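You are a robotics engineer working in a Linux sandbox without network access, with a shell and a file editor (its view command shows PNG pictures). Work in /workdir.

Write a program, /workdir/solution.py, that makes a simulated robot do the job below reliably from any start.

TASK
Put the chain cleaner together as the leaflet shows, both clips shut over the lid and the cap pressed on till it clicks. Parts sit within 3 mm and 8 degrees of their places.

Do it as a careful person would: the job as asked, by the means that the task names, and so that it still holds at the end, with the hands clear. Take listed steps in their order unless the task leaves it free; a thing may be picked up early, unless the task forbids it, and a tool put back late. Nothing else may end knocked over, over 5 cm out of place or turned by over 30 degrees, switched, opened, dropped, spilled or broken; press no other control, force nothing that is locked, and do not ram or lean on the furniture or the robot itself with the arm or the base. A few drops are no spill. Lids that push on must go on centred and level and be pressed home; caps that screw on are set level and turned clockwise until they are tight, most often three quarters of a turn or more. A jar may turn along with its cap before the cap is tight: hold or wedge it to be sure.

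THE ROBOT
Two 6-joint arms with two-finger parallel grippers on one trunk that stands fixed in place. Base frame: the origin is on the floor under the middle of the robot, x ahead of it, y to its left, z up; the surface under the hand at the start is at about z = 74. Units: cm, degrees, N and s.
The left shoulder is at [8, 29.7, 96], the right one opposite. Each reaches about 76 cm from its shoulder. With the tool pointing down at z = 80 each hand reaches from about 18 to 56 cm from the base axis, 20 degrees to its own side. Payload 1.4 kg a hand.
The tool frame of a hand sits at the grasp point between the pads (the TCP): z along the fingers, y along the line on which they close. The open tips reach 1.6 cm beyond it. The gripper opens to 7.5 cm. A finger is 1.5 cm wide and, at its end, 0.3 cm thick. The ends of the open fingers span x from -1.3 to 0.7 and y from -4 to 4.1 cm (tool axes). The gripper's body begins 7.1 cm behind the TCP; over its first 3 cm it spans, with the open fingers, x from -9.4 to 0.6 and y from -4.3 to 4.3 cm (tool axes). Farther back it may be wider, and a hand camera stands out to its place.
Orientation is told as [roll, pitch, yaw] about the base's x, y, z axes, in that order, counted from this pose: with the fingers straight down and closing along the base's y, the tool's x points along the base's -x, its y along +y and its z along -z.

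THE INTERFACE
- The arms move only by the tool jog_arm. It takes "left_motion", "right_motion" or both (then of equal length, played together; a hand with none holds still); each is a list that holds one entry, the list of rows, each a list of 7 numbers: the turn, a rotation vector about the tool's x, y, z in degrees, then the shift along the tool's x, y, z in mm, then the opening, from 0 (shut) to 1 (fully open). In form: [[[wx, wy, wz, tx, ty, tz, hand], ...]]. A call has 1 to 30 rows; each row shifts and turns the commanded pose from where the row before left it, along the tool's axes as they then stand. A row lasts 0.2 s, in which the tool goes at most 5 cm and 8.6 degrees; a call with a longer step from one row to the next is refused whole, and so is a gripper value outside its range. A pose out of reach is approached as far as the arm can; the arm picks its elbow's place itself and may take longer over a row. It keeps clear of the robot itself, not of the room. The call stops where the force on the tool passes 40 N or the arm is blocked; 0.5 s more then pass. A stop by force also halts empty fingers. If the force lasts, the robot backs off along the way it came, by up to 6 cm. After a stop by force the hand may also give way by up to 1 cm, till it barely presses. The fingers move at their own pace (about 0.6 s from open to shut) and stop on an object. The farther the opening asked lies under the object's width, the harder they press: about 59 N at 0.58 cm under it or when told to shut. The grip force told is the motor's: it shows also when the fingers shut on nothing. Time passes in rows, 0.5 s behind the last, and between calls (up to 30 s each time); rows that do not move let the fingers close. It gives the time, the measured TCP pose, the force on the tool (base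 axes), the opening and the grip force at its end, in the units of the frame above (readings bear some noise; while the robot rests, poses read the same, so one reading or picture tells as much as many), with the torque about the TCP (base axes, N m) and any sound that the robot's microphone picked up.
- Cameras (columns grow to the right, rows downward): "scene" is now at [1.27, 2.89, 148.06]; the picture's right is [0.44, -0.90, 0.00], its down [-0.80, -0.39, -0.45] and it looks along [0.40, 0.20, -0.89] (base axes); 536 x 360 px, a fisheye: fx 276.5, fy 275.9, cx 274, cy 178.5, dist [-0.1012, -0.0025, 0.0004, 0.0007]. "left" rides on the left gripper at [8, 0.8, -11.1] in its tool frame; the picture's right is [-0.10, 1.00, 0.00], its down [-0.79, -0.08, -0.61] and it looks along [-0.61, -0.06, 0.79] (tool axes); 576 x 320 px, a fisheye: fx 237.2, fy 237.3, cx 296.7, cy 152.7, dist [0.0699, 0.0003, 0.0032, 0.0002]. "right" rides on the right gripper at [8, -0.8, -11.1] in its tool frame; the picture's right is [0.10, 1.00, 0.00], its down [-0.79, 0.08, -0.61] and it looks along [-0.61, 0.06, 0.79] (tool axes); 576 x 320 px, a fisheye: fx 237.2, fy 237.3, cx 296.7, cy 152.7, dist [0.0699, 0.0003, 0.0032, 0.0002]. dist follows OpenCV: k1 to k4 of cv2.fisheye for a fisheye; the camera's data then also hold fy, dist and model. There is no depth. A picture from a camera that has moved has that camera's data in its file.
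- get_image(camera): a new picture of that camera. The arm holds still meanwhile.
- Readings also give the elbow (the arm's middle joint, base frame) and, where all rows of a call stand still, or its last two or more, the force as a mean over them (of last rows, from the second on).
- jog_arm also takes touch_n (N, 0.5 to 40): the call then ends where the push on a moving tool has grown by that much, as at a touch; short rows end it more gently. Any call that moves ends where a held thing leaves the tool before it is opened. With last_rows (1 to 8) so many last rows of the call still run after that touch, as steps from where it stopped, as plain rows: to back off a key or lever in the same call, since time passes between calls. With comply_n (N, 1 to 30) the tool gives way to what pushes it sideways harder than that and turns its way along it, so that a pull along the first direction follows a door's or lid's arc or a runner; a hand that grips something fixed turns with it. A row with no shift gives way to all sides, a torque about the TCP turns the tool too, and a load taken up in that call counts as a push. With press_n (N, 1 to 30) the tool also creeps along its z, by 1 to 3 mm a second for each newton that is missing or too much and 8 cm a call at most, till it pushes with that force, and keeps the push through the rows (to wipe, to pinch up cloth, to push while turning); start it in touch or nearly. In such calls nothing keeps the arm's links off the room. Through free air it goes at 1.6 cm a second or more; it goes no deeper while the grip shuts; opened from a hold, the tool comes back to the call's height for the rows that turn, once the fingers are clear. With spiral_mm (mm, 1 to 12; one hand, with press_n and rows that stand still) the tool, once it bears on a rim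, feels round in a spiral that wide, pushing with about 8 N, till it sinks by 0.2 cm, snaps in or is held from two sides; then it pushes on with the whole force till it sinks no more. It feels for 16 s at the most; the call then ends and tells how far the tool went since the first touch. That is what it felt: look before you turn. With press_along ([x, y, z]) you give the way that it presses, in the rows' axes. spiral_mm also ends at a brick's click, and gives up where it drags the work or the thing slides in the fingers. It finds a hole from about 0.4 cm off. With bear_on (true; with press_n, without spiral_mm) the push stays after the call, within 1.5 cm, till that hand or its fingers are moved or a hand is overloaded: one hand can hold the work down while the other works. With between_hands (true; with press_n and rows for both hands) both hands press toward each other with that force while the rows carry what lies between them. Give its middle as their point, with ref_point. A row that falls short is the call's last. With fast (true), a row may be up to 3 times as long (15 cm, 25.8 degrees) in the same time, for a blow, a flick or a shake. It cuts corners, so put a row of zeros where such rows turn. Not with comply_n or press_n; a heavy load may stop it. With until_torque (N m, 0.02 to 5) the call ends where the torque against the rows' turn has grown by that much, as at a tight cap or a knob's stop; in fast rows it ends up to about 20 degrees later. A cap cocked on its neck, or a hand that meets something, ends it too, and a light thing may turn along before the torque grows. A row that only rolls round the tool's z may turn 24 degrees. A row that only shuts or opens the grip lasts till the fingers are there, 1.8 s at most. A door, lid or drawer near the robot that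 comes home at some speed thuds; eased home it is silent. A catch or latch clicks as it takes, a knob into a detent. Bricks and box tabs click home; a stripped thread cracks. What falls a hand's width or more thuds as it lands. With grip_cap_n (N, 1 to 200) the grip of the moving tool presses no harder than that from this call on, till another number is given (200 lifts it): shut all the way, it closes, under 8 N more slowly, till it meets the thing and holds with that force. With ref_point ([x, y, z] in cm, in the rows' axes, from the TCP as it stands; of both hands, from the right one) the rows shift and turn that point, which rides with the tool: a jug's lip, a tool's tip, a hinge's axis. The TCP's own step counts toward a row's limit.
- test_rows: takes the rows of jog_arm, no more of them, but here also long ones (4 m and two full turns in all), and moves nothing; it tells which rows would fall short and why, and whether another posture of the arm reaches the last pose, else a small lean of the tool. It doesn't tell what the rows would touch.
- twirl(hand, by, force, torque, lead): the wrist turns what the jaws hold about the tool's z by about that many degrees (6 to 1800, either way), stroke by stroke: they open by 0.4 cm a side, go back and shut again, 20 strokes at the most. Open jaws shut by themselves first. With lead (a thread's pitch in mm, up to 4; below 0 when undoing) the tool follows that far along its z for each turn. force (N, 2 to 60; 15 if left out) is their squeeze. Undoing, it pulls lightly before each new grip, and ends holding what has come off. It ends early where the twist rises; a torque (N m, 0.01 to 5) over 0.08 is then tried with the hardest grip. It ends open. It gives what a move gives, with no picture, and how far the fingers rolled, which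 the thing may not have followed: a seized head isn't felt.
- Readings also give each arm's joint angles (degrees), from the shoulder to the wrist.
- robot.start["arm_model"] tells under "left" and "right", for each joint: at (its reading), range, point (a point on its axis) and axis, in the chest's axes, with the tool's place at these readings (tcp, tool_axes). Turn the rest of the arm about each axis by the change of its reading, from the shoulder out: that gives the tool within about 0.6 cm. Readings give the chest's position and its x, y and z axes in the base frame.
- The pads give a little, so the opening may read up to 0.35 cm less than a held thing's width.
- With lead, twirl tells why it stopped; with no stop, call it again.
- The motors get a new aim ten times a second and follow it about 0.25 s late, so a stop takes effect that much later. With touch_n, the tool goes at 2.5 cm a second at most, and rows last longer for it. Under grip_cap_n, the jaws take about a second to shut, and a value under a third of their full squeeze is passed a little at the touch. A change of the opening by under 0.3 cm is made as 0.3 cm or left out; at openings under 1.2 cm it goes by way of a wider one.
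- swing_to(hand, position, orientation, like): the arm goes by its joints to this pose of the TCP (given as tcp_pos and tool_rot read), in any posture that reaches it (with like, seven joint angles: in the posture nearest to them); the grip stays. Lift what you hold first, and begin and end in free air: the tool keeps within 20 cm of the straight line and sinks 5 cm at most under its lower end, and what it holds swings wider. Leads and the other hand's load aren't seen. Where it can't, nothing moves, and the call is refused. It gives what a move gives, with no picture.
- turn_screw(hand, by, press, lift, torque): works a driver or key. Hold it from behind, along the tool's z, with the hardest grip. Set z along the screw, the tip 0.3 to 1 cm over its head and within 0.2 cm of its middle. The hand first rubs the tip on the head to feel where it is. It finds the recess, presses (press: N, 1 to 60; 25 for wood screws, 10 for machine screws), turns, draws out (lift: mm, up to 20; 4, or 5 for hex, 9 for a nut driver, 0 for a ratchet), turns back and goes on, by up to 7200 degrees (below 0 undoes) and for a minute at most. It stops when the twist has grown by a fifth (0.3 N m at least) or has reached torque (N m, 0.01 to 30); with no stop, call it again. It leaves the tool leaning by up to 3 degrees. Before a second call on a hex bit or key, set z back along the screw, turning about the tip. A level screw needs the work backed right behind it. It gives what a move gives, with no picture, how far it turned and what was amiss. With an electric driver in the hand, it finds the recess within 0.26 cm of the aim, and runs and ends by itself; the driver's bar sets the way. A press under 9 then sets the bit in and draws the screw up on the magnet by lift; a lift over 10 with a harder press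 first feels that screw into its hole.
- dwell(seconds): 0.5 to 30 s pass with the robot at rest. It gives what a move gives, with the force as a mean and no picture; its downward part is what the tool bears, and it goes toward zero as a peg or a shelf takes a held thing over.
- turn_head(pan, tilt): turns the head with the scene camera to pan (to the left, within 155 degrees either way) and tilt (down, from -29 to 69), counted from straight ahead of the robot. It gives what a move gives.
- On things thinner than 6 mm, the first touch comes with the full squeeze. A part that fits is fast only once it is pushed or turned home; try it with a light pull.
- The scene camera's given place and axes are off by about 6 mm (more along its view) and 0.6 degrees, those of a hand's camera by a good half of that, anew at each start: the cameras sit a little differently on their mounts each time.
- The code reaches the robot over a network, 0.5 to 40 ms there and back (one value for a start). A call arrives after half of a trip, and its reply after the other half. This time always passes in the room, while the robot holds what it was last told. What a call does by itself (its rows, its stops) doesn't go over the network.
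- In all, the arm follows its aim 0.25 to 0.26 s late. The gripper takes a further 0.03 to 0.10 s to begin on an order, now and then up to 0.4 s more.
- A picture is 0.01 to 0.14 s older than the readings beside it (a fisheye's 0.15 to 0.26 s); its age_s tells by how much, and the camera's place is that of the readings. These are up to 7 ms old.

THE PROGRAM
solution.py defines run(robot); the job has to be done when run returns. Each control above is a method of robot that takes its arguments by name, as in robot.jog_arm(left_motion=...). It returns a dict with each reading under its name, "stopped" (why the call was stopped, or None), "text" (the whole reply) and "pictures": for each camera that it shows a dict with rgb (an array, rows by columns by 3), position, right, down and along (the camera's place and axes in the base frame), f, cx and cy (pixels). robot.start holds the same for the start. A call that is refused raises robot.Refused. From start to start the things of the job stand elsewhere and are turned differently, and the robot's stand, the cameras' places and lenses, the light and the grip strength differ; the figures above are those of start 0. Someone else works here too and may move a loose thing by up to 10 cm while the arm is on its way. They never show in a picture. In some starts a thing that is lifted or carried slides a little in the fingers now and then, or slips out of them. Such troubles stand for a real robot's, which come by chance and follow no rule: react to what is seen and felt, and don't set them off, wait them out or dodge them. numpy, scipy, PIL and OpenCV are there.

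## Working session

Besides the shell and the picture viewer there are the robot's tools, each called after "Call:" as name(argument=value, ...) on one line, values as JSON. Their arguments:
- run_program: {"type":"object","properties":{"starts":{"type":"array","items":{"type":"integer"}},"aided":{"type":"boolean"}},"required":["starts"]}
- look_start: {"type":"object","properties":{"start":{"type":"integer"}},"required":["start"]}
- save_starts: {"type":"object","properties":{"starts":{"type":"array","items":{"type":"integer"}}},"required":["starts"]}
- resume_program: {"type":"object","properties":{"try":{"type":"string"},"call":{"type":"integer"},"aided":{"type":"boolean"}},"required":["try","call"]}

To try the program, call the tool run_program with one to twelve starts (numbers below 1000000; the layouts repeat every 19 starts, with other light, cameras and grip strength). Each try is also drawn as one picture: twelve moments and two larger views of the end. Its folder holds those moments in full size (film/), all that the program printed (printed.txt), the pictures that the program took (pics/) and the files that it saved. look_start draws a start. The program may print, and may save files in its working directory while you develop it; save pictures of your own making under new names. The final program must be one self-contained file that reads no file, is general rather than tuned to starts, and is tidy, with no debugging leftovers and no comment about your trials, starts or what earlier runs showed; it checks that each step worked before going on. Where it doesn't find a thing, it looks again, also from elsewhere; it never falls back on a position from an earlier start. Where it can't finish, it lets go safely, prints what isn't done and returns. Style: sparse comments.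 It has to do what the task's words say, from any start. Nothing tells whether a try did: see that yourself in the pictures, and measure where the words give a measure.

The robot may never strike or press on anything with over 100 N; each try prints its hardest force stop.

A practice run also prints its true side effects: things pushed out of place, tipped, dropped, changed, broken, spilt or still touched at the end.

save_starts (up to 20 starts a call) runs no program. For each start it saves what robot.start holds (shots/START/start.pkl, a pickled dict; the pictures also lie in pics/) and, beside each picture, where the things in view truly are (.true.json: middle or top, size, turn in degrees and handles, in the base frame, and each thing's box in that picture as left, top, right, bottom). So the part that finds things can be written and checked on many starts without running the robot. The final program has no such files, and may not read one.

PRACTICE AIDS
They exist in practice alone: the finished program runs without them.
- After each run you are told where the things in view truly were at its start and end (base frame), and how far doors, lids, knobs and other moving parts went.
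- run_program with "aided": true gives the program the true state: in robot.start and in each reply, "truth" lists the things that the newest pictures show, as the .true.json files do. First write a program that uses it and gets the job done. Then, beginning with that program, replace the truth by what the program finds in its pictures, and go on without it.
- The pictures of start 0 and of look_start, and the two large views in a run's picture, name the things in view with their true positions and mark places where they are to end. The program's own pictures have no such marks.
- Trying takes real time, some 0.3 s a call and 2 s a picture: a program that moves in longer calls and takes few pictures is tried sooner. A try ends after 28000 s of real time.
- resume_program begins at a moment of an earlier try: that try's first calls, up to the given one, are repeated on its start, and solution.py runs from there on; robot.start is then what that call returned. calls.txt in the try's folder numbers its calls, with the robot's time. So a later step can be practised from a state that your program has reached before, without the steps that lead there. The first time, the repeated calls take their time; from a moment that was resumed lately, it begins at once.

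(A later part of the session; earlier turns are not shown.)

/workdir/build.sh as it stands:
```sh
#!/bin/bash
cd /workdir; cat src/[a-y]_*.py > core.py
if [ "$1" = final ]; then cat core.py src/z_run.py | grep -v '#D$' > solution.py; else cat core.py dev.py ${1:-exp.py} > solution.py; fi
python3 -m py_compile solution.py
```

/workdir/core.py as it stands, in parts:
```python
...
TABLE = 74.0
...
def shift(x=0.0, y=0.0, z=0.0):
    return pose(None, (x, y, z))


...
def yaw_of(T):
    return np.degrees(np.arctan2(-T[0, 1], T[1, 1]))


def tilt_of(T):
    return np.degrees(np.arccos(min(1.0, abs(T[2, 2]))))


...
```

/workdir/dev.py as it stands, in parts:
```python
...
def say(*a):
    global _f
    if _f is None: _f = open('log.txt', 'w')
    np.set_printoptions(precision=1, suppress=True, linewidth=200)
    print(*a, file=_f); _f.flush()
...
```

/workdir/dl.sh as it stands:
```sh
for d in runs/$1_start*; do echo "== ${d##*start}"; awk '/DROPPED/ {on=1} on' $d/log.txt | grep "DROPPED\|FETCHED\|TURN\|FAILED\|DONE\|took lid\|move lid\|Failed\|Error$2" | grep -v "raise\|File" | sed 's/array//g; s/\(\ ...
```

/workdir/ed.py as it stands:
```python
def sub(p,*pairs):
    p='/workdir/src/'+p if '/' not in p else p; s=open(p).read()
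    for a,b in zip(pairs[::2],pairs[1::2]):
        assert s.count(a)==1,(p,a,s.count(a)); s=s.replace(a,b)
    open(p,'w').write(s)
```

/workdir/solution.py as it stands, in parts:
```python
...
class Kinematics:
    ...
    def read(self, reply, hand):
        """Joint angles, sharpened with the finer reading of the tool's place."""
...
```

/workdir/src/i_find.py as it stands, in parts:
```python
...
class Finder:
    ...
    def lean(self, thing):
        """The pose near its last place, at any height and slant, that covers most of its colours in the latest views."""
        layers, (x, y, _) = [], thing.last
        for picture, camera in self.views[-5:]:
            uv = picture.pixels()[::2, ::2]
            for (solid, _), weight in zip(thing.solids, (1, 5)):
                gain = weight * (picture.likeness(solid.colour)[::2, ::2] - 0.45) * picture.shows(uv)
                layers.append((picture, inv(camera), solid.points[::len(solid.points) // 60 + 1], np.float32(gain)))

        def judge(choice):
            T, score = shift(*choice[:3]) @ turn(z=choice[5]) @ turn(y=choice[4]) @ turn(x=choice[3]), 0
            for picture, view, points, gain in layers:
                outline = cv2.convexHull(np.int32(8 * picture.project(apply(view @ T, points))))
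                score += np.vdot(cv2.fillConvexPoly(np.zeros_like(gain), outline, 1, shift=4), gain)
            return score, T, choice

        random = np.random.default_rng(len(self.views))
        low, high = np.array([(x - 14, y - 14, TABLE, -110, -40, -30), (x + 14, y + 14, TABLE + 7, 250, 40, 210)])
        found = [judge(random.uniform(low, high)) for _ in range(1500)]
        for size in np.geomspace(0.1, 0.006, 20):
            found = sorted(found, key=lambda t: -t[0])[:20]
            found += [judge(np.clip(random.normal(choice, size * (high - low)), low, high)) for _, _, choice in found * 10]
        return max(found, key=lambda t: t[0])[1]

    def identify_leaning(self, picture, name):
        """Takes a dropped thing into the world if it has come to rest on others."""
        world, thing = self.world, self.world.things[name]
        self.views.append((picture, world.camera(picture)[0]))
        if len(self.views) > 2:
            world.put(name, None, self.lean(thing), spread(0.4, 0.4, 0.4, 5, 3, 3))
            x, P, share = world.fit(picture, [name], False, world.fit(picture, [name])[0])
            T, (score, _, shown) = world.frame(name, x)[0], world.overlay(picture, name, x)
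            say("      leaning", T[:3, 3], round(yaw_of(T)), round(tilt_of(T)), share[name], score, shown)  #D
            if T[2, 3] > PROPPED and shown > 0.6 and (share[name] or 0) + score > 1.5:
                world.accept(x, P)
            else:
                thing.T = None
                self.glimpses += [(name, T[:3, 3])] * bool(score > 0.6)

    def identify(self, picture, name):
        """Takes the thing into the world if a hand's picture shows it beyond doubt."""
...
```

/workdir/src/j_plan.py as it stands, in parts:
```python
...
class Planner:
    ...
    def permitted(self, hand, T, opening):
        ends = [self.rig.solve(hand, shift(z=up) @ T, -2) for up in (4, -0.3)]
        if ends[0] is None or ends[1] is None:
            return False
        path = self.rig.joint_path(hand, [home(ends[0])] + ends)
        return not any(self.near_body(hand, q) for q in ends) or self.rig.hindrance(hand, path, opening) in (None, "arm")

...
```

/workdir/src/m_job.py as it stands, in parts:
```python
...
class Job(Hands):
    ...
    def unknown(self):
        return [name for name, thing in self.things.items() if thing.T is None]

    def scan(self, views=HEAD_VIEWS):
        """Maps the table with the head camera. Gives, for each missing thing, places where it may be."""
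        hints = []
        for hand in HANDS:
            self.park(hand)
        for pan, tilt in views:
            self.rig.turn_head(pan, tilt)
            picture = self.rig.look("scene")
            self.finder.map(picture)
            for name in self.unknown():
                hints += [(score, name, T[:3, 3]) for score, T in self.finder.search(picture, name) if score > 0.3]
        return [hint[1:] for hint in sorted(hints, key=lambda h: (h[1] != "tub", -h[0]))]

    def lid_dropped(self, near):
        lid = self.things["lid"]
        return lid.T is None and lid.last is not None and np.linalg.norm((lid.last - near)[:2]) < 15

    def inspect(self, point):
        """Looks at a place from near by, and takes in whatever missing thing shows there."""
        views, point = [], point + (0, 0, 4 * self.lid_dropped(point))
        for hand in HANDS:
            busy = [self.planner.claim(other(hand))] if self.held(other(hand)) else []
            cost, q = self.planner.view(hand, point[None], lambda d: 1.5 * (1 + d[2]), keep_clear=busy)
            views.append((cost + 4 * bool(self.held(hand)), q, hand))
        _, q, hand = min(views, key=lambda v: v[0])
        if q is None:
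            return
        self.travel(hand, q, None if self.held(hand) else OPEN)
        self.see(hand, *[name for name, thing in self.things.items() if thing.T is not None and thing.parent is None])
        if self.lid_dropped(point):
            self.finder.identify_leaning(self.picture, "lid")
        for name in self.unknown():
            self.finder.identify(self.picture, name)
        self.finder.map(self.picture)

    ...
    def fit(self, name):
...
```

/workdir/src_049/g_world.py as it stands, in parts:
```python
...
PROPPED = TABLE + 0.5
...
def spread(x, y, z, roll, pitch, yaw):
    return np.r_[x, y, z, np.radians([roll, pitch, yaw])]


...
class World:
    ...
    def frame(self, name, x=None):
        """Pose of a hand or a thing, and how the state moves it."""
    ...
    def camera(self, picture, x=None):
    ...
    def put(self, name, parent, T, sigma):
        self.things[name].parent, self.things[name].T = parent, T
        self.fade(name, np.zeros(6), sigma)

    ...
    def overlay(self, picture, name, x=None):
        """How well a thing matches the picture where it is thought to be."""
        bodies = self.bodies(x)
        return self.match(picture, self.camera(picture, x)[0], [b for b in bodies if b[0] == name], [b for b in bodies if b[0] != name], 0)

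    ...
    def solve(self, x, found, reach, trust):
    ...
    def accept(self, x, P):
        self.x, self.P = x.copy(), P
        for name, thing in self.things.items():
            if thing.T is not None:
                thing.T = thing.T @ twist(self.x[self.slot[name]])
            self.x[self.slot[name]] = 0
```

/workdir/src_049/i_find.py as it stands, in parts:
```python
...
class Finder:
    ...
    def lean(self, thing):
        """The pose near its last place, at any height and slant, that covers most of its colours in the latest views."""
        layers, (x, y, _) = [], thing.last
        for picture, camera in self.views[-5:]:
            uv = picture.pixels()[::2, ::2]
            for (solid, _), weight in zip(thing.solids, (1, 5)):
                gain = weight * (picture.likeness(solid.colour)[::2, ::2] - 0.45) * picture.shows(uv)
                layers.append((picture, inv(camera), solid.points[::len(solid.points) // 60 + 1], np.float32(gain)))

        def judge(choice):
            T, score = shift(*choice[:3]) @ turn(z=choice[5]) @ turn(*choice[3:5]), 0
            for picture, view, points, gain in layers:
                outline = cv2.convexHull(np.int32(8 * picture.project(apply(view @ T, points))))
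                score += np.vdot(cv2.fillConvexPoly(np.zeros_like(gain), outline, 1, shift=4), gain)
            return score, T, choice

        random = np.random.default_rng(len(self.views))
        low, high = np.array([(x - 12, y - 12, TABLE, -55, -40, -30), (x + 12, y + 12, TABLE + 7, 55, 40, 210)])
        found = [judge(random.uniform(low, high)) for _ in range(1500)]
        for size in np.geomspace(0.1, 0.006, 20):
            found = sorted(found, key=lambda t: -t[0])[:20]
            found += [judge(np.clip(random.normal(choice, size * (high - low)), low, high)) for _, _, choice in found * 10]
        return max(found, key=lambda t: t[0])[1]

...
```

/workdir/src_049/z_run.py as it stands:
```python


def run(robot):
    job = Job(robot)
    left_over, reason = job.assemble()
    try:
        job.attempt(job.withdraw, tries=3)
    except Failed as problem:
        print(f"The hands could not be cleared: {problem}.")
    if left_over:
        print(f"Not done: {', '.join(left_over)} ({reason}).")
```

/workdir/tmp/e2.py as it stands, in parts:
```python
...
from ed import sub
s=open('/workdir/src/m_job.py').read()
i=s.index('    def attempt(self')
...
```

```bash
cd /workdir && cat > e1.py <<'E'
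from ed import sub
sub('src/j_plan.py','''        ends = [self.rig.solve(hand, shift(z=up) @ T, -2) for up in (4, -0.3)]''','''        ends = [self.rig.solve(hand, offset @ T, -2) for offset in (shift(z=4), shift(-0.8, 0, -0.3))]''')
sub('src/m_job.py','''        if self.lid_dropped(point):
            self.finder.identify_leaning(self.picture, "lid")
        for name in self.unknown():
            self.finder.identify(self.picture, name)
''','''        for name in self.unknown():
            if name != "lid" or not self.lid_dropped(point) or self.finder.lies_flat(self.picture, name):
                self.finder.identify(self.picture, name)
''')
sub('src/i_find.py','''    def identify_leaning(self, picture, name):
        """Takes a dropped thing into the world if it has come to rest on others."""
        world, thing = self.world, self.world.things[name]
        self.views.append((picture, world.camera(picture)[0]))
        if len(self.views) > 2:
            world.put(name, None, self.lean(thing), spread(0.4, 0.4, 0.4, 5, 3, 3))
            x, P, share = world.fit(picture, [name], False, world.fit(picture, [name])[0])
            T, (score, _, shown) = world.frame(name, x)[0], world.overlay(picture, name, x)
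            say("      leaning", T[:3, 3], round(yaw_of(T)), round(tilt_of(T)), share[name], score, shown)  #D
            if T[2, 3] > PROPPED and shown > 0.6 and (share[name] or 0) + score > 1.5:
                world.accept(x, P)
            else:
                thing.T = None
                self.glimpses += [(name, T[:3, 3])] * bool(score > 0.6)
''','''    def identify_dropped(self, picture, name):
        """Takes a dropped thing into the world, however it has come to rest. That needs several views."""
        world, thing = self.world, self.world.things[name]
        self.views.append((picture, world.camera(picture)[0]))
        if len(self.views) < 3:
            return
        world.put(name, None, self.lean(thing), spread(0.4, 0.4, 0.4, 5, 3, 3))
        x, P, share = world.fit(picture, [name], False, world.fit(picture, [name])[0])
        T, (score, _, shown) = world.frame(name, x)[0], world.overlay(picture, name, x)
        say("      leaning", T[:3, 3], round(yaw_of(T)), round(np.degrees(np.arccos(T[2, 2]))), share[name], score, shown)  #D
        if T[2, 3] > PROPPED and shown > 0.6 and (share[name] or 0) + score > 1.5:
            return world.accept(x, P)
        thing.T = None
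        self.glimpses += [(name, T[:3, 3])] * bool(score > 0.6)
        if T[2, 3] < PROPPED or len(self.views) > 4:
            self.identify(picture, name)
''')
sub('src/m_job.py','''            if name != "lid" or not self.lid_dropped(point) or self.finder.lies_flat(self.picture, name):
                self.finder.identify(self.picture, name)
''','''            identify = self.finder.identify_dropped if name == "lid" and self.lid_dropped(point) else self.finder.identify
            identify(self.picture, name)
''')
E
python e1.py && ./build.sh exp_drop.py && grep -n "PROPPED\|def leans" -A2 src/g_world.py | head -20; sed -n 260,570p src/m_job.py
```

```text
11:PROPPED = TABLE + 0.5
12-PERIOD = {"tub": 360, "handle": 360, "magnet": 0, "cap": 0}
13-PLAY = np.array([0.12, 0.1, 0.1, 0.2, 0.15, 0.15])
--
38:    def leans(self):
39:        return self.kind == "lid" and self.parent is None and self.T[2, 3] > PROPPED
40-
41-    def cloud(self):
        for hand in HANDS:
            self.unsettle_arm(hand)

    def engage(self, name):
        """Sets the part down on its opening by the shoulder alone, hop after hop, till it sinks in.
        Each miss tells where the opening is not."""
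        rig, thing, seat = self.rig, self.things[name], SEATS[name]
        guesses = self.planner.random.standard_t(4, (3000, 3)) * (0.05, 0.05, 0.001 * seat.ends[0, 0]) + seat.lead
        belief, rim = np.ones(len(guesses)), 0.0

        def swung(height):
            return rig.joints("left") + np.eye(6)[1] * (height - self.offset(name)[1]) / down[2]

        for hop in range(24):
            if hop % 8 == 0:
                if hop:
                    self.start_afresh(name)
                self.approach(name)
                belief, rim = belief ** 0.6, 0.0
            down = rig.arms["left"].kin.jacobian(rig.joints("left"), self.mouth(name)[:3, 3])[:3, 1]
            aim = guesses[(seat.chance(guesses[:500, None] - guesses, 0.02) @ belief).argmax()] if hop else seat.lead
            for _ in range(1 if hop % 8 else 2):
                if hop % 2 == 0:
                    self.check_work(name)
                goal = shift(*down * GAP / down[2]) @ self.mouth(name) @ pose(rot((0, 0, aim[2])), (*aim[:2], rim))
                if np.abs(self.miss("left", thing.T @ seat.tip, goal, seat.tolerance, False)[0][3:5]).max() > 3.5:
                    say("    ASKEW")  #D
                    self.approach(name)
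                error = self.steer("left", thing.T @ seat.tip, goal, seat.tolerance, arc=True)
                if self.offset(name)[1] > rim + GAP + 0.9:
                    raise Failed(f"something is in the way of the {name}")
            if (error * seat.tolerance)[:2].max() > 0.2:
                say("    WIDE", error)  #D
                continue
            inside = rig.tool_at("left", swung(rim - 0.12))
            deeper = shift(*-0.08 * unit(down[:2]), -seat.dip) @ inside
            rig.follow("left", [swung(rim - 0.12)] * 3 + rig.straight("left", [inside, deeper], 0.15), free=False)
            landed, height = self.offset(name)
            say("    HOP", name, hop, self.steered, 10 * aim * (1, 1, 5.7), 10 * landed * (1, 1, 5.7), round(10 * height, 1))  #D
            self.unsettle("tub", 0.15)
            if height < rim - seat.sunk:
                self.unsettle("tub")
                self.unsettle(name, 0.5)
                self.check_work(name)
                say("    IN?", round(10 * self.offset(name)[1], 1))  #D
                if self.offset(name)[1] < rim - seat.sunk:
                    return
            landed[:2] -= (down @ self.mouth(name)[:3, :2]) / down[2] * min(0, height - rim)
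            belief *= 1 - 0.8 * seat.chance(landed - guesses, 0.012)
            rim += 0.5 * np.clip(self.offset(name)[1] - rim, -0.05, 0.15)
            rig.follow("left", [swung(rim + GAP + 0.1)])
        raise Failed(f"the {name} does not go in")

    def hook_lid(self):
        """Hooks the leaning lid over a corner of the tub. While it swings level, it draws the tub along,
        first lengthways and then sideways, and so lines it up."""
        lid = self.things["lid"]

        def hover(*point):
            self.steer("left", lid.T @ HEEL, self.holding("lid", *point) @ lid.T @ HEEL, SEATS["lid"].tolerance, tries=4)
            self.tell("HOVER")  #D

        def draw(points, x, y):
            self.rig.line("left", [self.holding("lid", *point) for point in points], step=0.11, free=False)
            self.things["tub"].T = self.things["tub"].T @ shift(x, y)
            self.unsettle("tub", 0.8)
            self.check_work("lid", ["right"])
            self.tell("DRAWN")  #D

        for _ in range(5):
            self.approach("lid")
            for z in (0.2, -0.4):
                self.check_work("lid", ["right"])
                self.rig.line("left", [self.holding("lid", -0.6, 0.2, z, 6, 18, 1.2)], step=0.2, free=False)
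                hover(-0.6, 0.2, z, 6, 18, 1.2)
            draw([(0.2, 0.2, -0.4, 6, 18, 1.2), (0.3, 0.2, -0.4, 2, 18, 1.2), (0.6, 0.2, -0.4, 0, 18, 1.2)], 0.55, 0)
            draw([(0.2, -0.2, -0.4, 0, 18), (0.2, -0.45, -0.4, 0, 7), (0.2, -0.8, -0.42, 0, 2), (0.2, -0.85, -0.45)], 0.15, -0.8)
            if self.offset("lid")[1] > -0.3 and np.abs(self.offset("lid")[0][:2]).max() < 0.3:
                draw([(0, 0, -0.75)], 0, 0)
            self.check_work("lid")
            self.tell("LEVEL")  #D
            if self.offset("lid")[1] < -0.17:
                return
            self.start_afresh("lid")
        raise Failed("the lid does not go on")

    def tell(self, label):  #D
        T = inv(self.mouth("lid")) @ self.world.pose("lid")  #D
        say("    " + label, self.steered, "heel", 10 * ((T @ HEEL)[:3, 3] - HEEL[:3, 3]), "rot", np.degrees(rotvec(T[:3, :3])), "high", round(10 * self.offset("lid")[1], 1), self.rig.reply["left_ft_force"])  #D

    def lower(self, name):
        """Leads an engaged part down to its seat. Gives False if it proves to stand on the rim after all."""
        world, seat, before = self.world, SEATS[name], np.inf
        for push in range(8):
            height = self.offset(name)[1]
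            tips = (inv(world.pose(seat.base)) @ world.pose("left") @ shift(z=1.6))[2, 3]
            left = np.clip(height + seat.entry, tips - seat.ceiling, tips - seat.floor)
            say("    DOWN", push, round(height + seat.entry, 2), round(tips - seat.floor, 2), self.rig.reply["left_ft_force"])  #D
            stalled = before - left < 0.04
            if left < 0.14 or stalled and left < (0.32 if push < 4 else max(0.4, seat.entry / 2)):
                return True
            if push and left > 1 and height > -0.45:
                return False
            step = min(left + 0.1 + 0.12 * push, max(1.0, left / 2), tips - seat.floor)
            way = [(0, 0, height - step)]
            if push > 2 and stalled and left > 0.4:  # caught on a ledge
                x, y = -0.07 * unit(self.offset(name)[0][:2])
                way = [(x, y, height + 0.2), (x, y, height - step)]
            self.rig.line("left", [self.holding(name, *point) for point in way], step=0.3, free=False)
            self.unsettle("tub")
            self.unsettle(name, 0.3)
            self.check_work(name)
            before = left
        raise Failed(f"the {name} jams")

    def insert(self, name):
        """Brings the held part into its place and lets it go."""
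        seat = SEATS[name]
        checkpoint(self, "insert")  #D
        self.travel("left", shift(z=2.5) @ self.holding(name, *seat.above[0]))
        self.unsettle(name, 0.3)
        self.unsettle("tub", 0.3)
        self.check_grip("left", name, "tub")
        self.watch(name)
        for _ in range(3):
            if name == "lid":
                self.hook_lid()
            else:
                self.engage(name)
            if self.lower(name):
                break
            self.start_afresh(name)
        else:
            raise Failed(f"the {name} stays on the rim")
        self.let_go("left", name, 0.45)
        self.world.put(name, seat.base, seat.place, np.zeros(6))
        self.lift("left", 4)

    def sits(self, name, slack=1.0):
        """Looks at a part that was let go, and tells whether it is in its place."""
        seat = SEATS[name]
        self.unsettle("tub", 0.5)
        self.unsettle(name)
        if True not in self.check_work(name):
            self.lose(name)
            raise Failed(f"the {name} is not in its place")
        T, axis = inv(seat.place) @ self.things[name].T, 1 if self.things[name].kind in (*REST, "handle") else 2
        errors = np.maximum(apply(T @ seat.tip - seat.tip, seat.ends), (-np.inf, -np.inf, -0.1))
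        distance, angle = np.linalg.norm(errors, axis=1).max(), np.degrees(np.arccos(min(1, T[axis, axis])))
        say("    SEATED", name, 10 * (T @ seat.tip - seat.tip)[:3, 3], round(angle, 1), round(10 * distance, 1))  #D
        return distance < slack * seat.limits[0] and angle < seat.limits[1]

    def second_look(self, name):
        point, depth, _, yaws, _ = GRIPS[KINDS[name]][0]
        self.need("tub")
        self.travel("left", shift(z=5) @ self.world.pose("tub") @ SEATS[name].place @ grasp(point, depth, yaws[0], 0), OPEN)
        return self.sits(name)

    def press(self, name, forces, aside=0.0):
        """Presses on a fitted part with the shut fingers, harder and harder till it clicks."""
        rig, world, tips, yaw = self.rig, self.world, shift(z=1.6), GRIPS[KINDS[name]][0][3][0]

        def goal(up):
            point = apply(world.pose(name), np.array(SEATS[name].top) + (0, aside, 0))
            return shift(*point + (0, 0, up)) @ turn(z=yaw_of(world.pose("tub")) + yaw) @ pose(DOWN)

        self.travel("left", goal(3) @ inv(tips), 0)
        rig.line("left", [goal(0.7) @ inv(tips)])
        self.check_work(name)
        self.steer("left", tips, goal(0.4), spread(0.12, 0.12, 0.2, 2, 2, 5), arc=True)
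        rig.line("left", [goal(-0.1) @ inv(tips)], free=False)
        for force in forces:
            rig.bear_down("left", force, tips[:3, 3])
            say("    PRESS", force, rig.reply["left_ft_force"], 10 * (inv(goal(0)) @ world.pose("left") @ tips)[:3, 3], rig.heard)  #D
            if self.clicked():
                break
        rig.bear_down("left", 0, tips[:3, 3])
        self.lift("left", 3)

    def clicked(self):
        return "snap" in self.rig.heard or "click" in self.rig.heard

    def fit(self, name):
        if self.things[name].parent == "tub" and self.second_look(name):
            return
        if self.held("left") != name:
            self.set_up_tub(name)
            self.fetch(name)
        self.rig.heard = ""
        self.insert(name)
        placed = self.sits(name)
        if name == "cap":
            if placed:
                self.press(name, (8, 14, 20, 26, 31))
                placed = self.clicked()
        elif (name == "lid" or not placed) and np.linalg.norm((self.things[name].T - SEATS[name].place)[:2, 3]) < 0.5:
            self.press(name, (20,) if name == "lid" else (6,))
            placed = self.sits(name, 1.45 if KINDS[name] in REST else 1)  # a seated wheel is half hidden
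        if not placed:
            raise Failed(f"the {name} does not sit right")

    def shut_clip(self, side):
        """Swings a clip up with one finger of the leaning hand, then squeezes it home."""
        rig, world, finger = self.rig, self.world, shift(0, side * OPEN / 2, 1.1)
        width = 3.3 + (3.3 if world.clips[-side] < 5 else 2.48)

        def lip(angle, lean, out=0.0, back=0.0):
            point, slant = apply(clip_pose(side, angle), np.array([0, 0.6, 2.26])), turn(x=-side * lean) @ turn(y=-pitch * lean)
            return world.pose("tub") @ shift(1.3, *point[1:]) @ slant @ pose(DOWN) @ shift(0, side * out, -back)

        self.need("tub")
        self.park("right")
        if world.clips[side] < 80:
            rig.heard = ""
            self.press("lid", (22,), 1.3 * side)
        rooms = {}
        for pitch in (0, 0.2, 0.4, 0.6):  # tilting the hand as well draws the wrist away from what stands behind
            joints = [rig.solve("left", lip(*at) @ inv(finger), 5) for at in ((80, 48, 0.5), (80, 48, 0.7, 4), *CLIP_STROKE)]
            room = 0 if joints[0] is None else self.planner.room(*self.planner.balls("left", joints[0], OPEN), [])
            rooms[pitch] = min(0.5, room) - pitch - 10 * sum(q is None for q in joints)
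        pitch = max(rooms, key=rooms.get)
        say("    pitch", rooms)  #D
        self.travel("left", lip(80, 48, 0.7, 4) @ inv(finger), OPEN)
        for back in (1.5, 0):
            self.check_work("lid", ["left"])
            rig.line("left", [lip(80, 48, 0.5, back) @ inv(finger)])
        self.check_work("lid", ["left"])
        self.steer("left", finger, lip(80, 48, 0.3), spread(0.25, 0.2, 0.2, 3, 3, 3), tries=4)
        rig.line("left", [lip(*at) @ inv(finger) for at in CLIP_STROKE], step=0.4, free=False)
        world.set_clips({side: 14})
        self.unsettle("tub", 0.5)
        self.see("left", "tub", "lid")
        rig.line("left", [world.pose("tub") @ grasp((1.1, side * (3.3 - width / 2), 5.45), 0.5, 0, 0)], free=False)
        rig.heard = ""
        for force in (15, 25, 36, 48):
            rig.grip("left", 0, force)
            reached = rig.arms["left"].width
            say("    CLIP", side, force, reached, rig.reply["left_grasp_force"], rig.heard)  #D
            if self.clicked() or reached < width:
                break
        rig.grip("left", OPEN)
        self.lift("left", 4)
        self.unsettle("tub")
        if not self.clicked() and abs(reached - width + 0.1) > 0.15:
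            raise Failed("a clip does not shut")
        world.set_clips({side: 0})
        self.check_work("lid", ["left"])

    def recover(self, keep=None, stuck=False):
        """Frees the hands and puts down what they hold, except for a part to be kept for another try."""
        for hand in HANDS:
            self.rig.reset_command(hand)
        self.separate()
        for hand in HANDS:
            name = self.held(hand)
            if name and self.rig.arms[hand].width < 0.6:
                self.lose(name)
            if self.world.pose(hand)[2, 3] < TABLE + 11:
                if not self.held(hand) and self.rig.arms[hand].opening == 0:
                    self.rig.grip(hand, self.rig.arms[hand].width + 1)
                self.lift(hand, 4)
        for hand in sorted(HANDS, key=lambda h: -self.world.pose(h)[2, 3]) if stuck else ():
            with suppress(Failed):
                self.park(hand)
        for hand in filter(self.held, HANDS):
            name = self.held(hand)
            self.seek()
            if "tub" in self.unknown() or self.misplaced() or (hand, name) != ("left", keep):
                self.put_down(hand, name, self.planner.set_down(name, self.goals(name)))

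    def attempt(self, step, *arguments, tries=9):
        keep, reasons = None, []
        for n in range(tries):
            try:
                if n:
                    self.recover(keep, stuck=reasons[-1] in reasons[:-1])
                say("STEP", step.__name__, arguments, n)  #D
                checkpoint(self)  #D
                return step(*arguments)
            except Failed as reason:
                say("  FAILED", reason)  #D
                checkpoint(self, "failed")  #D
                reasons.append(str(reason))
                keep = arguments[0] if isinstance(reason, Moved) and step == self.fit else None
                if n == tries - 1:
                    raise

    def withdraw(self):
        self.recover()
        for hand in HANDS:
            self.park(hand)

    def assemble(self):
        """Does the steps in the leaflet's order. Gives those that are not done, and why."""
        steps = {name: (self.fit, name) for name in SEATS if name != "cap"}
        steps.update({"back clip": (self.shut_clip, 1), "front clip": (self.shut_clip, -1), "cap": (self.fit, "cap")})
        try:
            self.attempt(self.prepare, tries=3)
            for name, step in steps.items():
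                self.attempt(*step)
                self.done.append(name)
        except Failed as reason:
            return [name for name in steps if name not in self.done], reason
        return [], None
```

Call:
run_program(starts=[0,2,12,4], aided=true)

```text
start 0: the program ran to its end; ended at 517 s after 267 calls; force stops 0; side effects: none; picture: runs/051_start0/film.png
truly, at the start (base frame, cm): blue cleaner tub middle [35.6, 14.5, 76.4], turned 1.0 degrees; round magnet middle [36.9, -6.6, 75.1], turned 162.0 degrees; yellow sponge middle [43.8, 22.3, 76.7], turned 58.0 degrees; brush wheel middle [55.5, 6.9, 75.6], turned 132.0 degrees; paddle wheel middle [41.3, 5.8, 75.6], turned -117.0 degrees; brush wheel middle [50.1, 13.8, 75.6], turned -174.0 degrees; clear cleaner lid middle [47.4, -9.5, 75.8], turned -118.0 degrees; black handle middle [34.4, 28.0, 75.1], turned 6.0 degrees; orange filler cap middle [35.3, 8.2, 74.6], turned -102.0 degrees; back orange clip middle [36.4, 19.6, 77.6], turned to 80.0 degrees (shut 0.0, open 80.0); front orange clip middle [36.5, 11.6, 77.6], turned to 80.0 degrees (shut 0.0, open 80.0); twenty-one tooth sprocket middle [23.9, -24.6, 77.7], turned -107.0 degrees; sixteen tooth sprocket middle [35.1, -24.4, 77.7], turned -119.0 degrees; thirteen tooth sprocket middle [44.5, -25.2, 77.7], turned -112.0 degrees; scrap tray middle [47.2, 40.8, 75.1], turned -90.0 degrees; fifteen tooth sprocket middle [34.1, -34.4, 77.7], turned -83.0 degrees
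truly, at the end (base frame, cm): blue cleaner tub middle [35.5, 18.7, 76.4], turned -20.0 degrees; round magnet middle [36.9, -6.6, 75.1], turned 162.0 degrees; yellow sponge middle [41.6, 17.7, 77.1], turned -18.0 degrees; brush wheel middle [55.5, 6.9, 75.6], turned 132.0 degrees; paddle wheel middle [41.3, 5.8, 75.6], turned -117.0 degrees; brush wheel middle [50.1, 13.8, 75.6], turned -174.0 degrees; clear cleaner lid middle [30.1, 19.5, 79.0], turned -14.0 degrees; black handle middle [29.2, 53.3, 75.1], turned 150.0 degrees; orange filler cap middle [35.3, 8.2, 74.6], turned -102.0 degrees; back orange clip middle [38.1, 23.2, 77.6], turned to 80.2 degrees (shut 0.0, open 80.0); front orange clip middle [35.4, 15.7, 77.4], turned to 88.4 degrees (shut 0.0, open 80.0); leaflet middle [75.0, 9.1, 87.3], turned -95.0 degrees; thirteen tooth sprocket middle [44.5, -25.2, 77.7], turned -112.0 degrees; scrap tray middle [47.2, 40.8, 75.1], turned -90.0 degrees; new seal middle [43.7, 49.5, 74.5], turned -90.0 degrees; sixteen tooth sprocket middle [35.1, -24.4, 77.7], turned -119.0 degrees
truly, parts that move: back orange clip turns from 0 (shut) to 80 (open) degrees: 80 at the start, 80 to 80.2 on the way, 80.2 at the end; front orange clip turns from 0 (shut) to 80 (open) degrees: 80 at the start, 80 to 88.4 on the way, 88.4 at the end

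start 2: the program ran to its end; ended at 321 s after 175 calls; force stops 0; side effects: none; picture: runs/051_start2/film.png
truly, at the start (base frame, cm): blue cleaner tub middle [47.9, 12.6, 76.4], turned -102.0 degrees; round magnet middle [46.9, -7.2, 75.1], turned -11.0 degrees; yellow sponge middle [51.0, -11.8, 76.7], turned 169.0 degrees; brush wheel middle [46.9, 25.2, 75.6], turned -42.0 degrees; paddle wheel middle [64.4, 31.5, 75.6], turned 179.0 degrees; brush wheel middle [58.2, 14.2, 75.6], turned 90.0 degrees; clear cleaner lid middle [57.3, -7.0, 75.8], turned -89.0 degrees; black handle middle [60.3, 5.4, 75.1], turned 98.0 degrees; seventeen tooth sprocket middle [28.3, -41.2, 77.7], turned -68.0 degrees; blue spacer middle [27.3, -50.7, 77.1], turned -90.0 degrees; fourteen tooth sprocket middle [38.5, -39.6, 77.7], turned -74.0 degrees; blue spacer middle [33.7, -50.7, 77.1], turned -90.0 degrees; nineteen tooth sprocket middle [28.5, -31.0, 77.7], turned -104.0 degrees; blue spacer middle [40.1, -50.7, 77.1], turned -90.0 degrees; front orange clip middle [44.9, 12.4, 77.6], turned to 80.0 degrees (shut 0.0, open 80.0); fifteen tooth sprocket middle [39.1, -29.4, 77.7], turned -83.0 degrees
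truly, at the end (base frame, cm): blue cleaner tub middle [33.6, 18.6, 76.4], turned -18.0 degrees; round magnet middle [46.9, -7.2, 75.1], turned -11.0 degrees; yellow sponge middle [39.7, 17.8, 77.1], turned -18.0 degrees; brush wheel middle [46.9, 25.2, 75.6], turned -42.0 degrees; paddle wheel middle [64.4, 31.5, 75.6], turned 179.0 degrees; clear cleaner lid middle [39.7, 8.1, 75.8], turned 177.0 degrees; black handle middle [60.3, 5.4, 75.1], turned 98.0 degrees; orange filler cap middle [63.6, 0.5, 74.6], turned -71.0 degrees; front orange clip middle [33.6, 15.6, 77.6], turned to 80.2 degrees (shut 0.0, open 80.0); back orange clip middle [36.0, 23.2, 77.6], turned to 80.2 degrees (shut 0.0, open 80.0); seventeen tooth sprocket middle [28.3, -41.2, 77.7], turned -68.0 degrees; blue spacer middle [27.3, -50.7, 77.1], turned -90.0 degrees; nineteen tooth sprocket middle [28.5, -31.0, 77.7], turned -104.0 degrees; blue spacer middle [33.7, -50.7, 77.1], turned -90.0 degrees; fourteen tooth sprocket middle [38.5, -39.6, 77.7], turned -74.0 degrees; blue spacer middle [40.1, -50.7, 77.1], turned -90.0 degrees
truly, parts that move: front orange clip turns from 0 (shut) to 80 (open) degrees: 80 at the start, 80 to 80.2 on the way, 80.2 at the end; back orange clip turns from 0 (shut) to 80 (open) degrees: 80 at the start, 80 to 80.2 on the way, 80.2 at the end

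start 12: the program ran to its end; ended at 447 s after 247 calls; force stops 0; side effects: none; picture: runs/051_start12/film.png
truly, at the start (base frame, cm): blue cleaner tub middle [47.9, -5.1, 76.4], turned -97.0 degrees; round magnet middle [45.6, -16.3, 75.1], turned 14.0 degrees; yellow sponge middle [56.0, 0.0, 76.7], turned -42.0 degrees; brush wheel middle [29.5, -3.6, 75.6], turned -150.0 degrees; paddle wheel middle [47.9, 15.0, 75.6], turned -22.0 degrees; brush wheel middle [38.2, 2.0, 75.6], turned 122.0 degrees; clear cleaner lid middle [54.2, -27.7, 75.8], turned -99.0 degrees; black handle middle [54.4, 14.8, 75.1], turned 6.0 degrees; orange filler cap middle [44.9, -22.5, 74.6], turned 19.0 degrees; front orange clip middle [45.0, -5.6, 77.6], turned to 80.0 degrees (shut 0.0, open 80.0); sixteen tooth sprocket middle [35.1, -39.4, 77.7], turned -119.0 degrees; twenty-one tooth sprocket middle [23.9, -39.6, 77.7], turned -107.0 degrees; thirteen tooth sprocket middle [44.5, -40.2, 77.7], turned -112.0 degrees; scrap tray middle [47.2, 25.8, 75.1], turned -90.0 degrees; fifteen tooth sprocket middle [34.1, -49.4, 77.7], turned -83.0 degrees; new seal middle [43.7, 34.5, 74.5], turned -90.0 degrees
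truly, at the end (base frame, cm): blue cleaner tub middle [36.0, 15.7, 76.4], turned -23.0 degrees; round magnet middle [45.6, -16.3, 75.1], turned 14.0 degrees; yellow sponge middle [42.1, 14.3, 77.1], turned -23.0 degrees; brush wheel middle [29.5, -3.6, 75.6], turned -150.0 degrees; paddle wheel middle [47.9, 15.0, 75.6], turned -22.0 degrees; brush wheel middle [44.1, -22.2, 75.7], turned 122.0 degrees; clear cleaner lid middle [37.3, 2.8, 76.3], turned -177.0 degrees; black handle middle [54.4, 14.8, 75.1], turned 6.0 degrees; orange filler cap middle [45.8, -24.3, 74.6], turned 24.0 degrees; front orange clip middle [35.6, 12.7, 77.6], turned to 80.4 degrees (shut 0.0, open 80.0); back orange clip middle [38.8, 20.1, 77.6], turned to 80.3 degrees (shut 0.0, open 80.0); twenty-one tooth sprocket middle [23.9, -39.6, 77.7], turned -107.0 degrees; nineteen tooth sprocket middle [23.5, -51.0, 77.7], turned -104.0 degrees; fifteen tooth sprocket middle [34.1, -49.4, 77.7], turned -83.0 degrees; sixteen tooth sprocket middle [35.1, -39.4, 77.7], turned -119.0 degrees; scrap tray middle [47.2, 25.8, 75.1], turned -90.0 degrees
truly, parts that move: front orange clip turns from 0 (shut) to 80 (open) degrees: 80 at the start, 80 to 80.4 on the way, 80.4 at the end; back orange clip turns from 0 (shut) to 80 (open) degrees: 80 at the start, 80 to 80.3 on the way, 80.3 at the end

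start 4: the program ran to its end; ended at 375 s after 196 calls; force stops 0; side effects: none; picture: runs/051_start4/film.png
truly, at the start (base frame, cm): blue cleaner tub middle [55.2, 32.0, 76.4], turned -112.0 degrees; round magnet middle [43.4, 17.2, 75.1], turned -96.0 degrees; yellow sponge middle [38.6, 14.2, 76.7], turned 91.0 degrees; paddle wheel middle [51.4, 11.8, 75.6], turned -33.0 degrees; brush wheel middle [37.2, 39.5, 75.6], turned 131.0 degrees; clear cleaner lid middle [60.8, 10.0, 75.8], turned 80.0 degrees; black handle middle [41.0, 32.0, 75.1], turned 94.0 degrees; orange filler cap middle [62.7, -5.1, 74.6], turned 130.0 degrees; twenty-one tooth sprocket middle [28.9, -9.6, 77.7], turned -107.0 degrees; sixteen tooth sprocket middle [40.1, -9.4, 77.7], turned -119.0 degrees; nineteen tooth sprocket middle [28.5, -21.0, 77.7], turned -104.0 degrees; fifteen tooth sprocket middle [39.1, -19.4, 77.7], turned -83.0 degrees; sprocket board middle [38.7, -20.0, 76.0], turned -90.0 degrees; thirteen tooth sprocket middle [49.5, -10.2, 77.7], turned -112.0 degrees; front orange clip middle [52.2, 32.2, 77.6], turned to 80.0 degrees (shut 0.0, open 80.0); twelve tooth sprocket middle [48.7, -19.8, 77.7], turned -121.0 degrees
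truly, at the end (base frame, cm): blue cleaner tub middle [38.7, 22.2, 76.4], turned -12.0 degrees; yellow sponge middle [45.0, 22.0, 77.1], turned 168.0 degrees; paddle wheel middle [53.6, 9.7, 75.7], turned -120.0 degrees; clear cleaner lid middle [42.5, 5.7, 76.3], turned 2.0 degrees; orange filler cap middle [62.7, -5.1, 74.6], turned 130.0 degrees; sixteen tooth sprocket middle [40.1, -9.4, 77.7], turned -119.0 degrees; twenty-one tooth sprocket middle [28.9, -9.6, 77.7], turned -107.0 degrees; front orange clip middle [39.0, 19.2, 77.6], turned to 80.2 degrees (shut 0.0, open 80.0); thirteen tooth sprocket middle [49.5, -10.2, 77.7], turned -112.0 degrees; fifteen tooth sprocket middle [39.1, -19.4, 77.7], turned -83.0 degrees; sprocket board middle [38.7, -20.0, 76.0], turned -90.0 degrees; blue spacer middle [27.3, -40.7, 77.1], turned -90.0 degrees; nineteen tooth sprocket middle [28.5, -21.0, 77.7], turned -104.0 degrees; twelve tooth sprocket middle [48.7, -19.8, 77.7], turned -121.0 degrees; blue spacer middle [33.7, -40.7, 77.1], turned -90.0 degrees; seventeen tooth sprocket middle [28.3, -31.2, 77.7], turned -68.0 degrees
truly, parts that move: front orange clip turns from 0 (shut) to 80 (open) degrees: 80 at the start, 80 to 80.2 on the way, 80.2 at the end; back orange clip turns from 0 (shut) to 80 (open) degrees: 80 at the start, 80 to 80.2 on the way, 80.2 at the end
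```

```bash
cd /workdir && ./dl.sh 051 '\|leaning\|identify lid' | cut -c1-160 | head -120
```

```text
== 0
DROPPED 0 192 [32.4 18.9 82.1] (([30.1, 19.5, 79. ]), -14.0, 32)
      leaning [29.6 20.7 80.3] 146 128 0.65 0.81 0.99
      leaning [30.4 19.9 77.6] -6 32 0.95 0.93 0.46
      leaning [29.6 20.3 80.3] -25 141 0.75 0.86 0.50
      leaning [29.6 20.  80.1] 158 150 0.81 0.86 0.85
  FAILED the lid lies on its back
  FAILED the lid lies on its back
    job.attempt(job.fetch, "lid", tries=2); say("FETCHED",tr().get("lid"))
<run_path>.Failed: the lid lies on its back
== 12
DROPPED 0 215 [34.9 13.4 81.9] (([37.3,  2.8, 76.3]), -177.0, 99)
      leaning [37.   0.7 76.6] -176 99 0.94 0.82 0.74
  FAILED the lid is out of reach
      leaning [37.1  0.5 76.4] 13 104 0.97 0.94 0.42
      leaning [37.1  0.7 76.6] -8 99 0.94 0.95 0.20
      leaning [37.2  0.2 76.5] -155 110 0.71 0.93 0.99
  FAILED the lid is out of reach
    job.attempt(job.fetch, "lid", tries=2); say("FETCHED",tr().get("lid"))
<run_path>.Failed: the lid is out of reach
== 2
== 4
DROPPED 0 160 [38.3 23.3 81.9] (([38.3, 23.4, 81.2]), -39.0, 8)
      leaning [38.3 23.3 79.6] 141 9 0.83 0.93 0.95
    took lid width 4.35 21.6
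FETCHED (([38.2, 23.4, 84.1]), -39.0, 7)
DROPPED 1 180 [43.7 17.9 81.9] (([42.5,  5.7, 76.3]), 2.0, 99)
      leaning [42.2  4.4 78. ] -158 151 0.17 0.65 0.92
      leaning [42.4  3.7 77.2] -14 105 0.93 0.97 0.61
  FAILED the lid is out of reach
      leaning [42.5  3.8 76.5] 0 98 0.98 0.83 0.83
  FAILED the lid is out of reach
    job.attempt(job.fetch, "lid", tries=2); say("FETCHED",tr().get("lid"))
<run_path>.Failed: the lid is out of reach
```

```bash
cd /workdir && tail -25 runs/051_start2/log.txt | cut -c1-160; rm -rf src_051; cp -r src src_051; cp src_049/j_plan.py src_049/m_job.py src/; cat > e1.py <<'E'
from ed import sub
sub('src/j_plan.py','''        ends = [self.rig.solve(hand, shift(z=up) @ T, -2) for up in (4, -0.3)]''','''        ends = [self.rig.solve(hand, offset @ T, -2) for offset in (shift(z=4), shift(-0.8, 0, -0.3))]''')
sub('src/m_job.py','''        if self.lid_dropped(point):
            self.finder.identify_leaning(self.picture, "lid")
        for name in self.unknown():
            self.finder.identify(self.picture, name)
''','''        for name in self.unknown():
            identify = self.finder.identify_dropped if name == "lid" and self.lid_dropped(point) else self.finder.identify
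            identify(self.picture, name)
''')
sub('src/i_find.py','''(x - 14, y - 14, TABLE, -110, -40, -30), (x + 14, y + 14, TABLE + 7, 250, 40, 210)''','''(x - 12, y - 12, TABLE, -55, -40, -30), (x + 12, y + 12, TABLE + 7, 55, 40, 210)''')
E
python e1.py; diff -r src_049 src | wc -l
```

```text
      [160] r lid 0.98 tub 0.86 err [0.6 0.6 0.5] -2.3
      [165] l lid 0.76 tub 0.79 err [1.  0.1 0.5] -2.0
      [167] l lid 0.75 tub 0.80 err [1.4 0.3 0.5] -1.9
      [169] l lid 0.68 tub 0.78 err [1.4 0.  0.5] -1.9
    took lid width 4.36 17.9
      MOVED lid 0.68 0.9
      [172] l lid 0.79 err [ 1.3 -0.   0.9] -2.8
      [174] l lid 0.89 err [2.4 0.8 1.4] -2.8
FETCHED (array([36.2,  0.8, 78.8]), -177.0, 0)
   [175] jog_arm stopped in row 10 (left hand): the held thing left the tool; the commanded pose is now the measured one stopped in row 10 (left hand): the held
Traceback (most recent call last):
  File "solution.py", line 2532, in run
    job.travel("left",T@inv(lid.T)); job.rig.grip("left",OPEN); job.lose("lid"); job.lift("left",3); job.rig.look("left")
    ~~~~~~~~~~^^^^^^^^^^^^^^^^^^^^^
  File "solution.py", line 1704, in travel
    self.rig.follow(hand, path, opening)
    ~~~~~~~~~~~~~~~^^^^^^^^^^^^^^^^^^^^^
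  File "solution.py", line 944, in follow
    self.send(hand, aims + [aim] * 3 + [np.where(moved, command(at, arm.lag_at(at).mean(0)), aim)], opening, 1, **options)
    ~~~~~~~~~^^^^^^^^^^^^^^^^^^^^^^^^^^^^^^^^^^^^^^^^^^^^^^^^^^^^^^^^^^^^^^^^^^^^^^^^^^^^^^^^^^^^^^^^^^^^^^^^^^^^^^^^^^^^^
  File "solution.py", line 901, in send
    raise Stopped(f"the {hand} arm stopped: {self.reply['stopped'] or 'out of reach'}")
<run_path>.Stopped: the left arm stopped: stopped in row 10 (left hand): the held thing left the tool; the commanded pose is now the measured one

cpu 51 wall 294 calls 175
62
```

```bash
cd /workdir && ./build.sh && python -c "import ast;ast.parse(open('solution.py').read())" && cat fl.sh
```

```text
#!/bin/bash
# fl.sh RUN : failures and outcome of each start
for d in $(ls -d runs/$1_start* | sort -t t -k3 -n); do echo -n "${d##*start}: "; grep -v "stops so far" $d/log.txt | awk '/^STEP/ {step=$2 $3 $4} /FAILED/ {sub(/ *FAILED /,""); if ($0==last) c++; else {if (c) printf "(x%d) ", c+1; c=0; printf "; %s", $0; last=$0}} /^ALL DONE|^NOT DONE|Error|^cpu/ {if (c) printf "(x%d)", c+1; c=0; printf " | %s", substr($0,1,60)}' | sed 's/the //g'; echo; done
```

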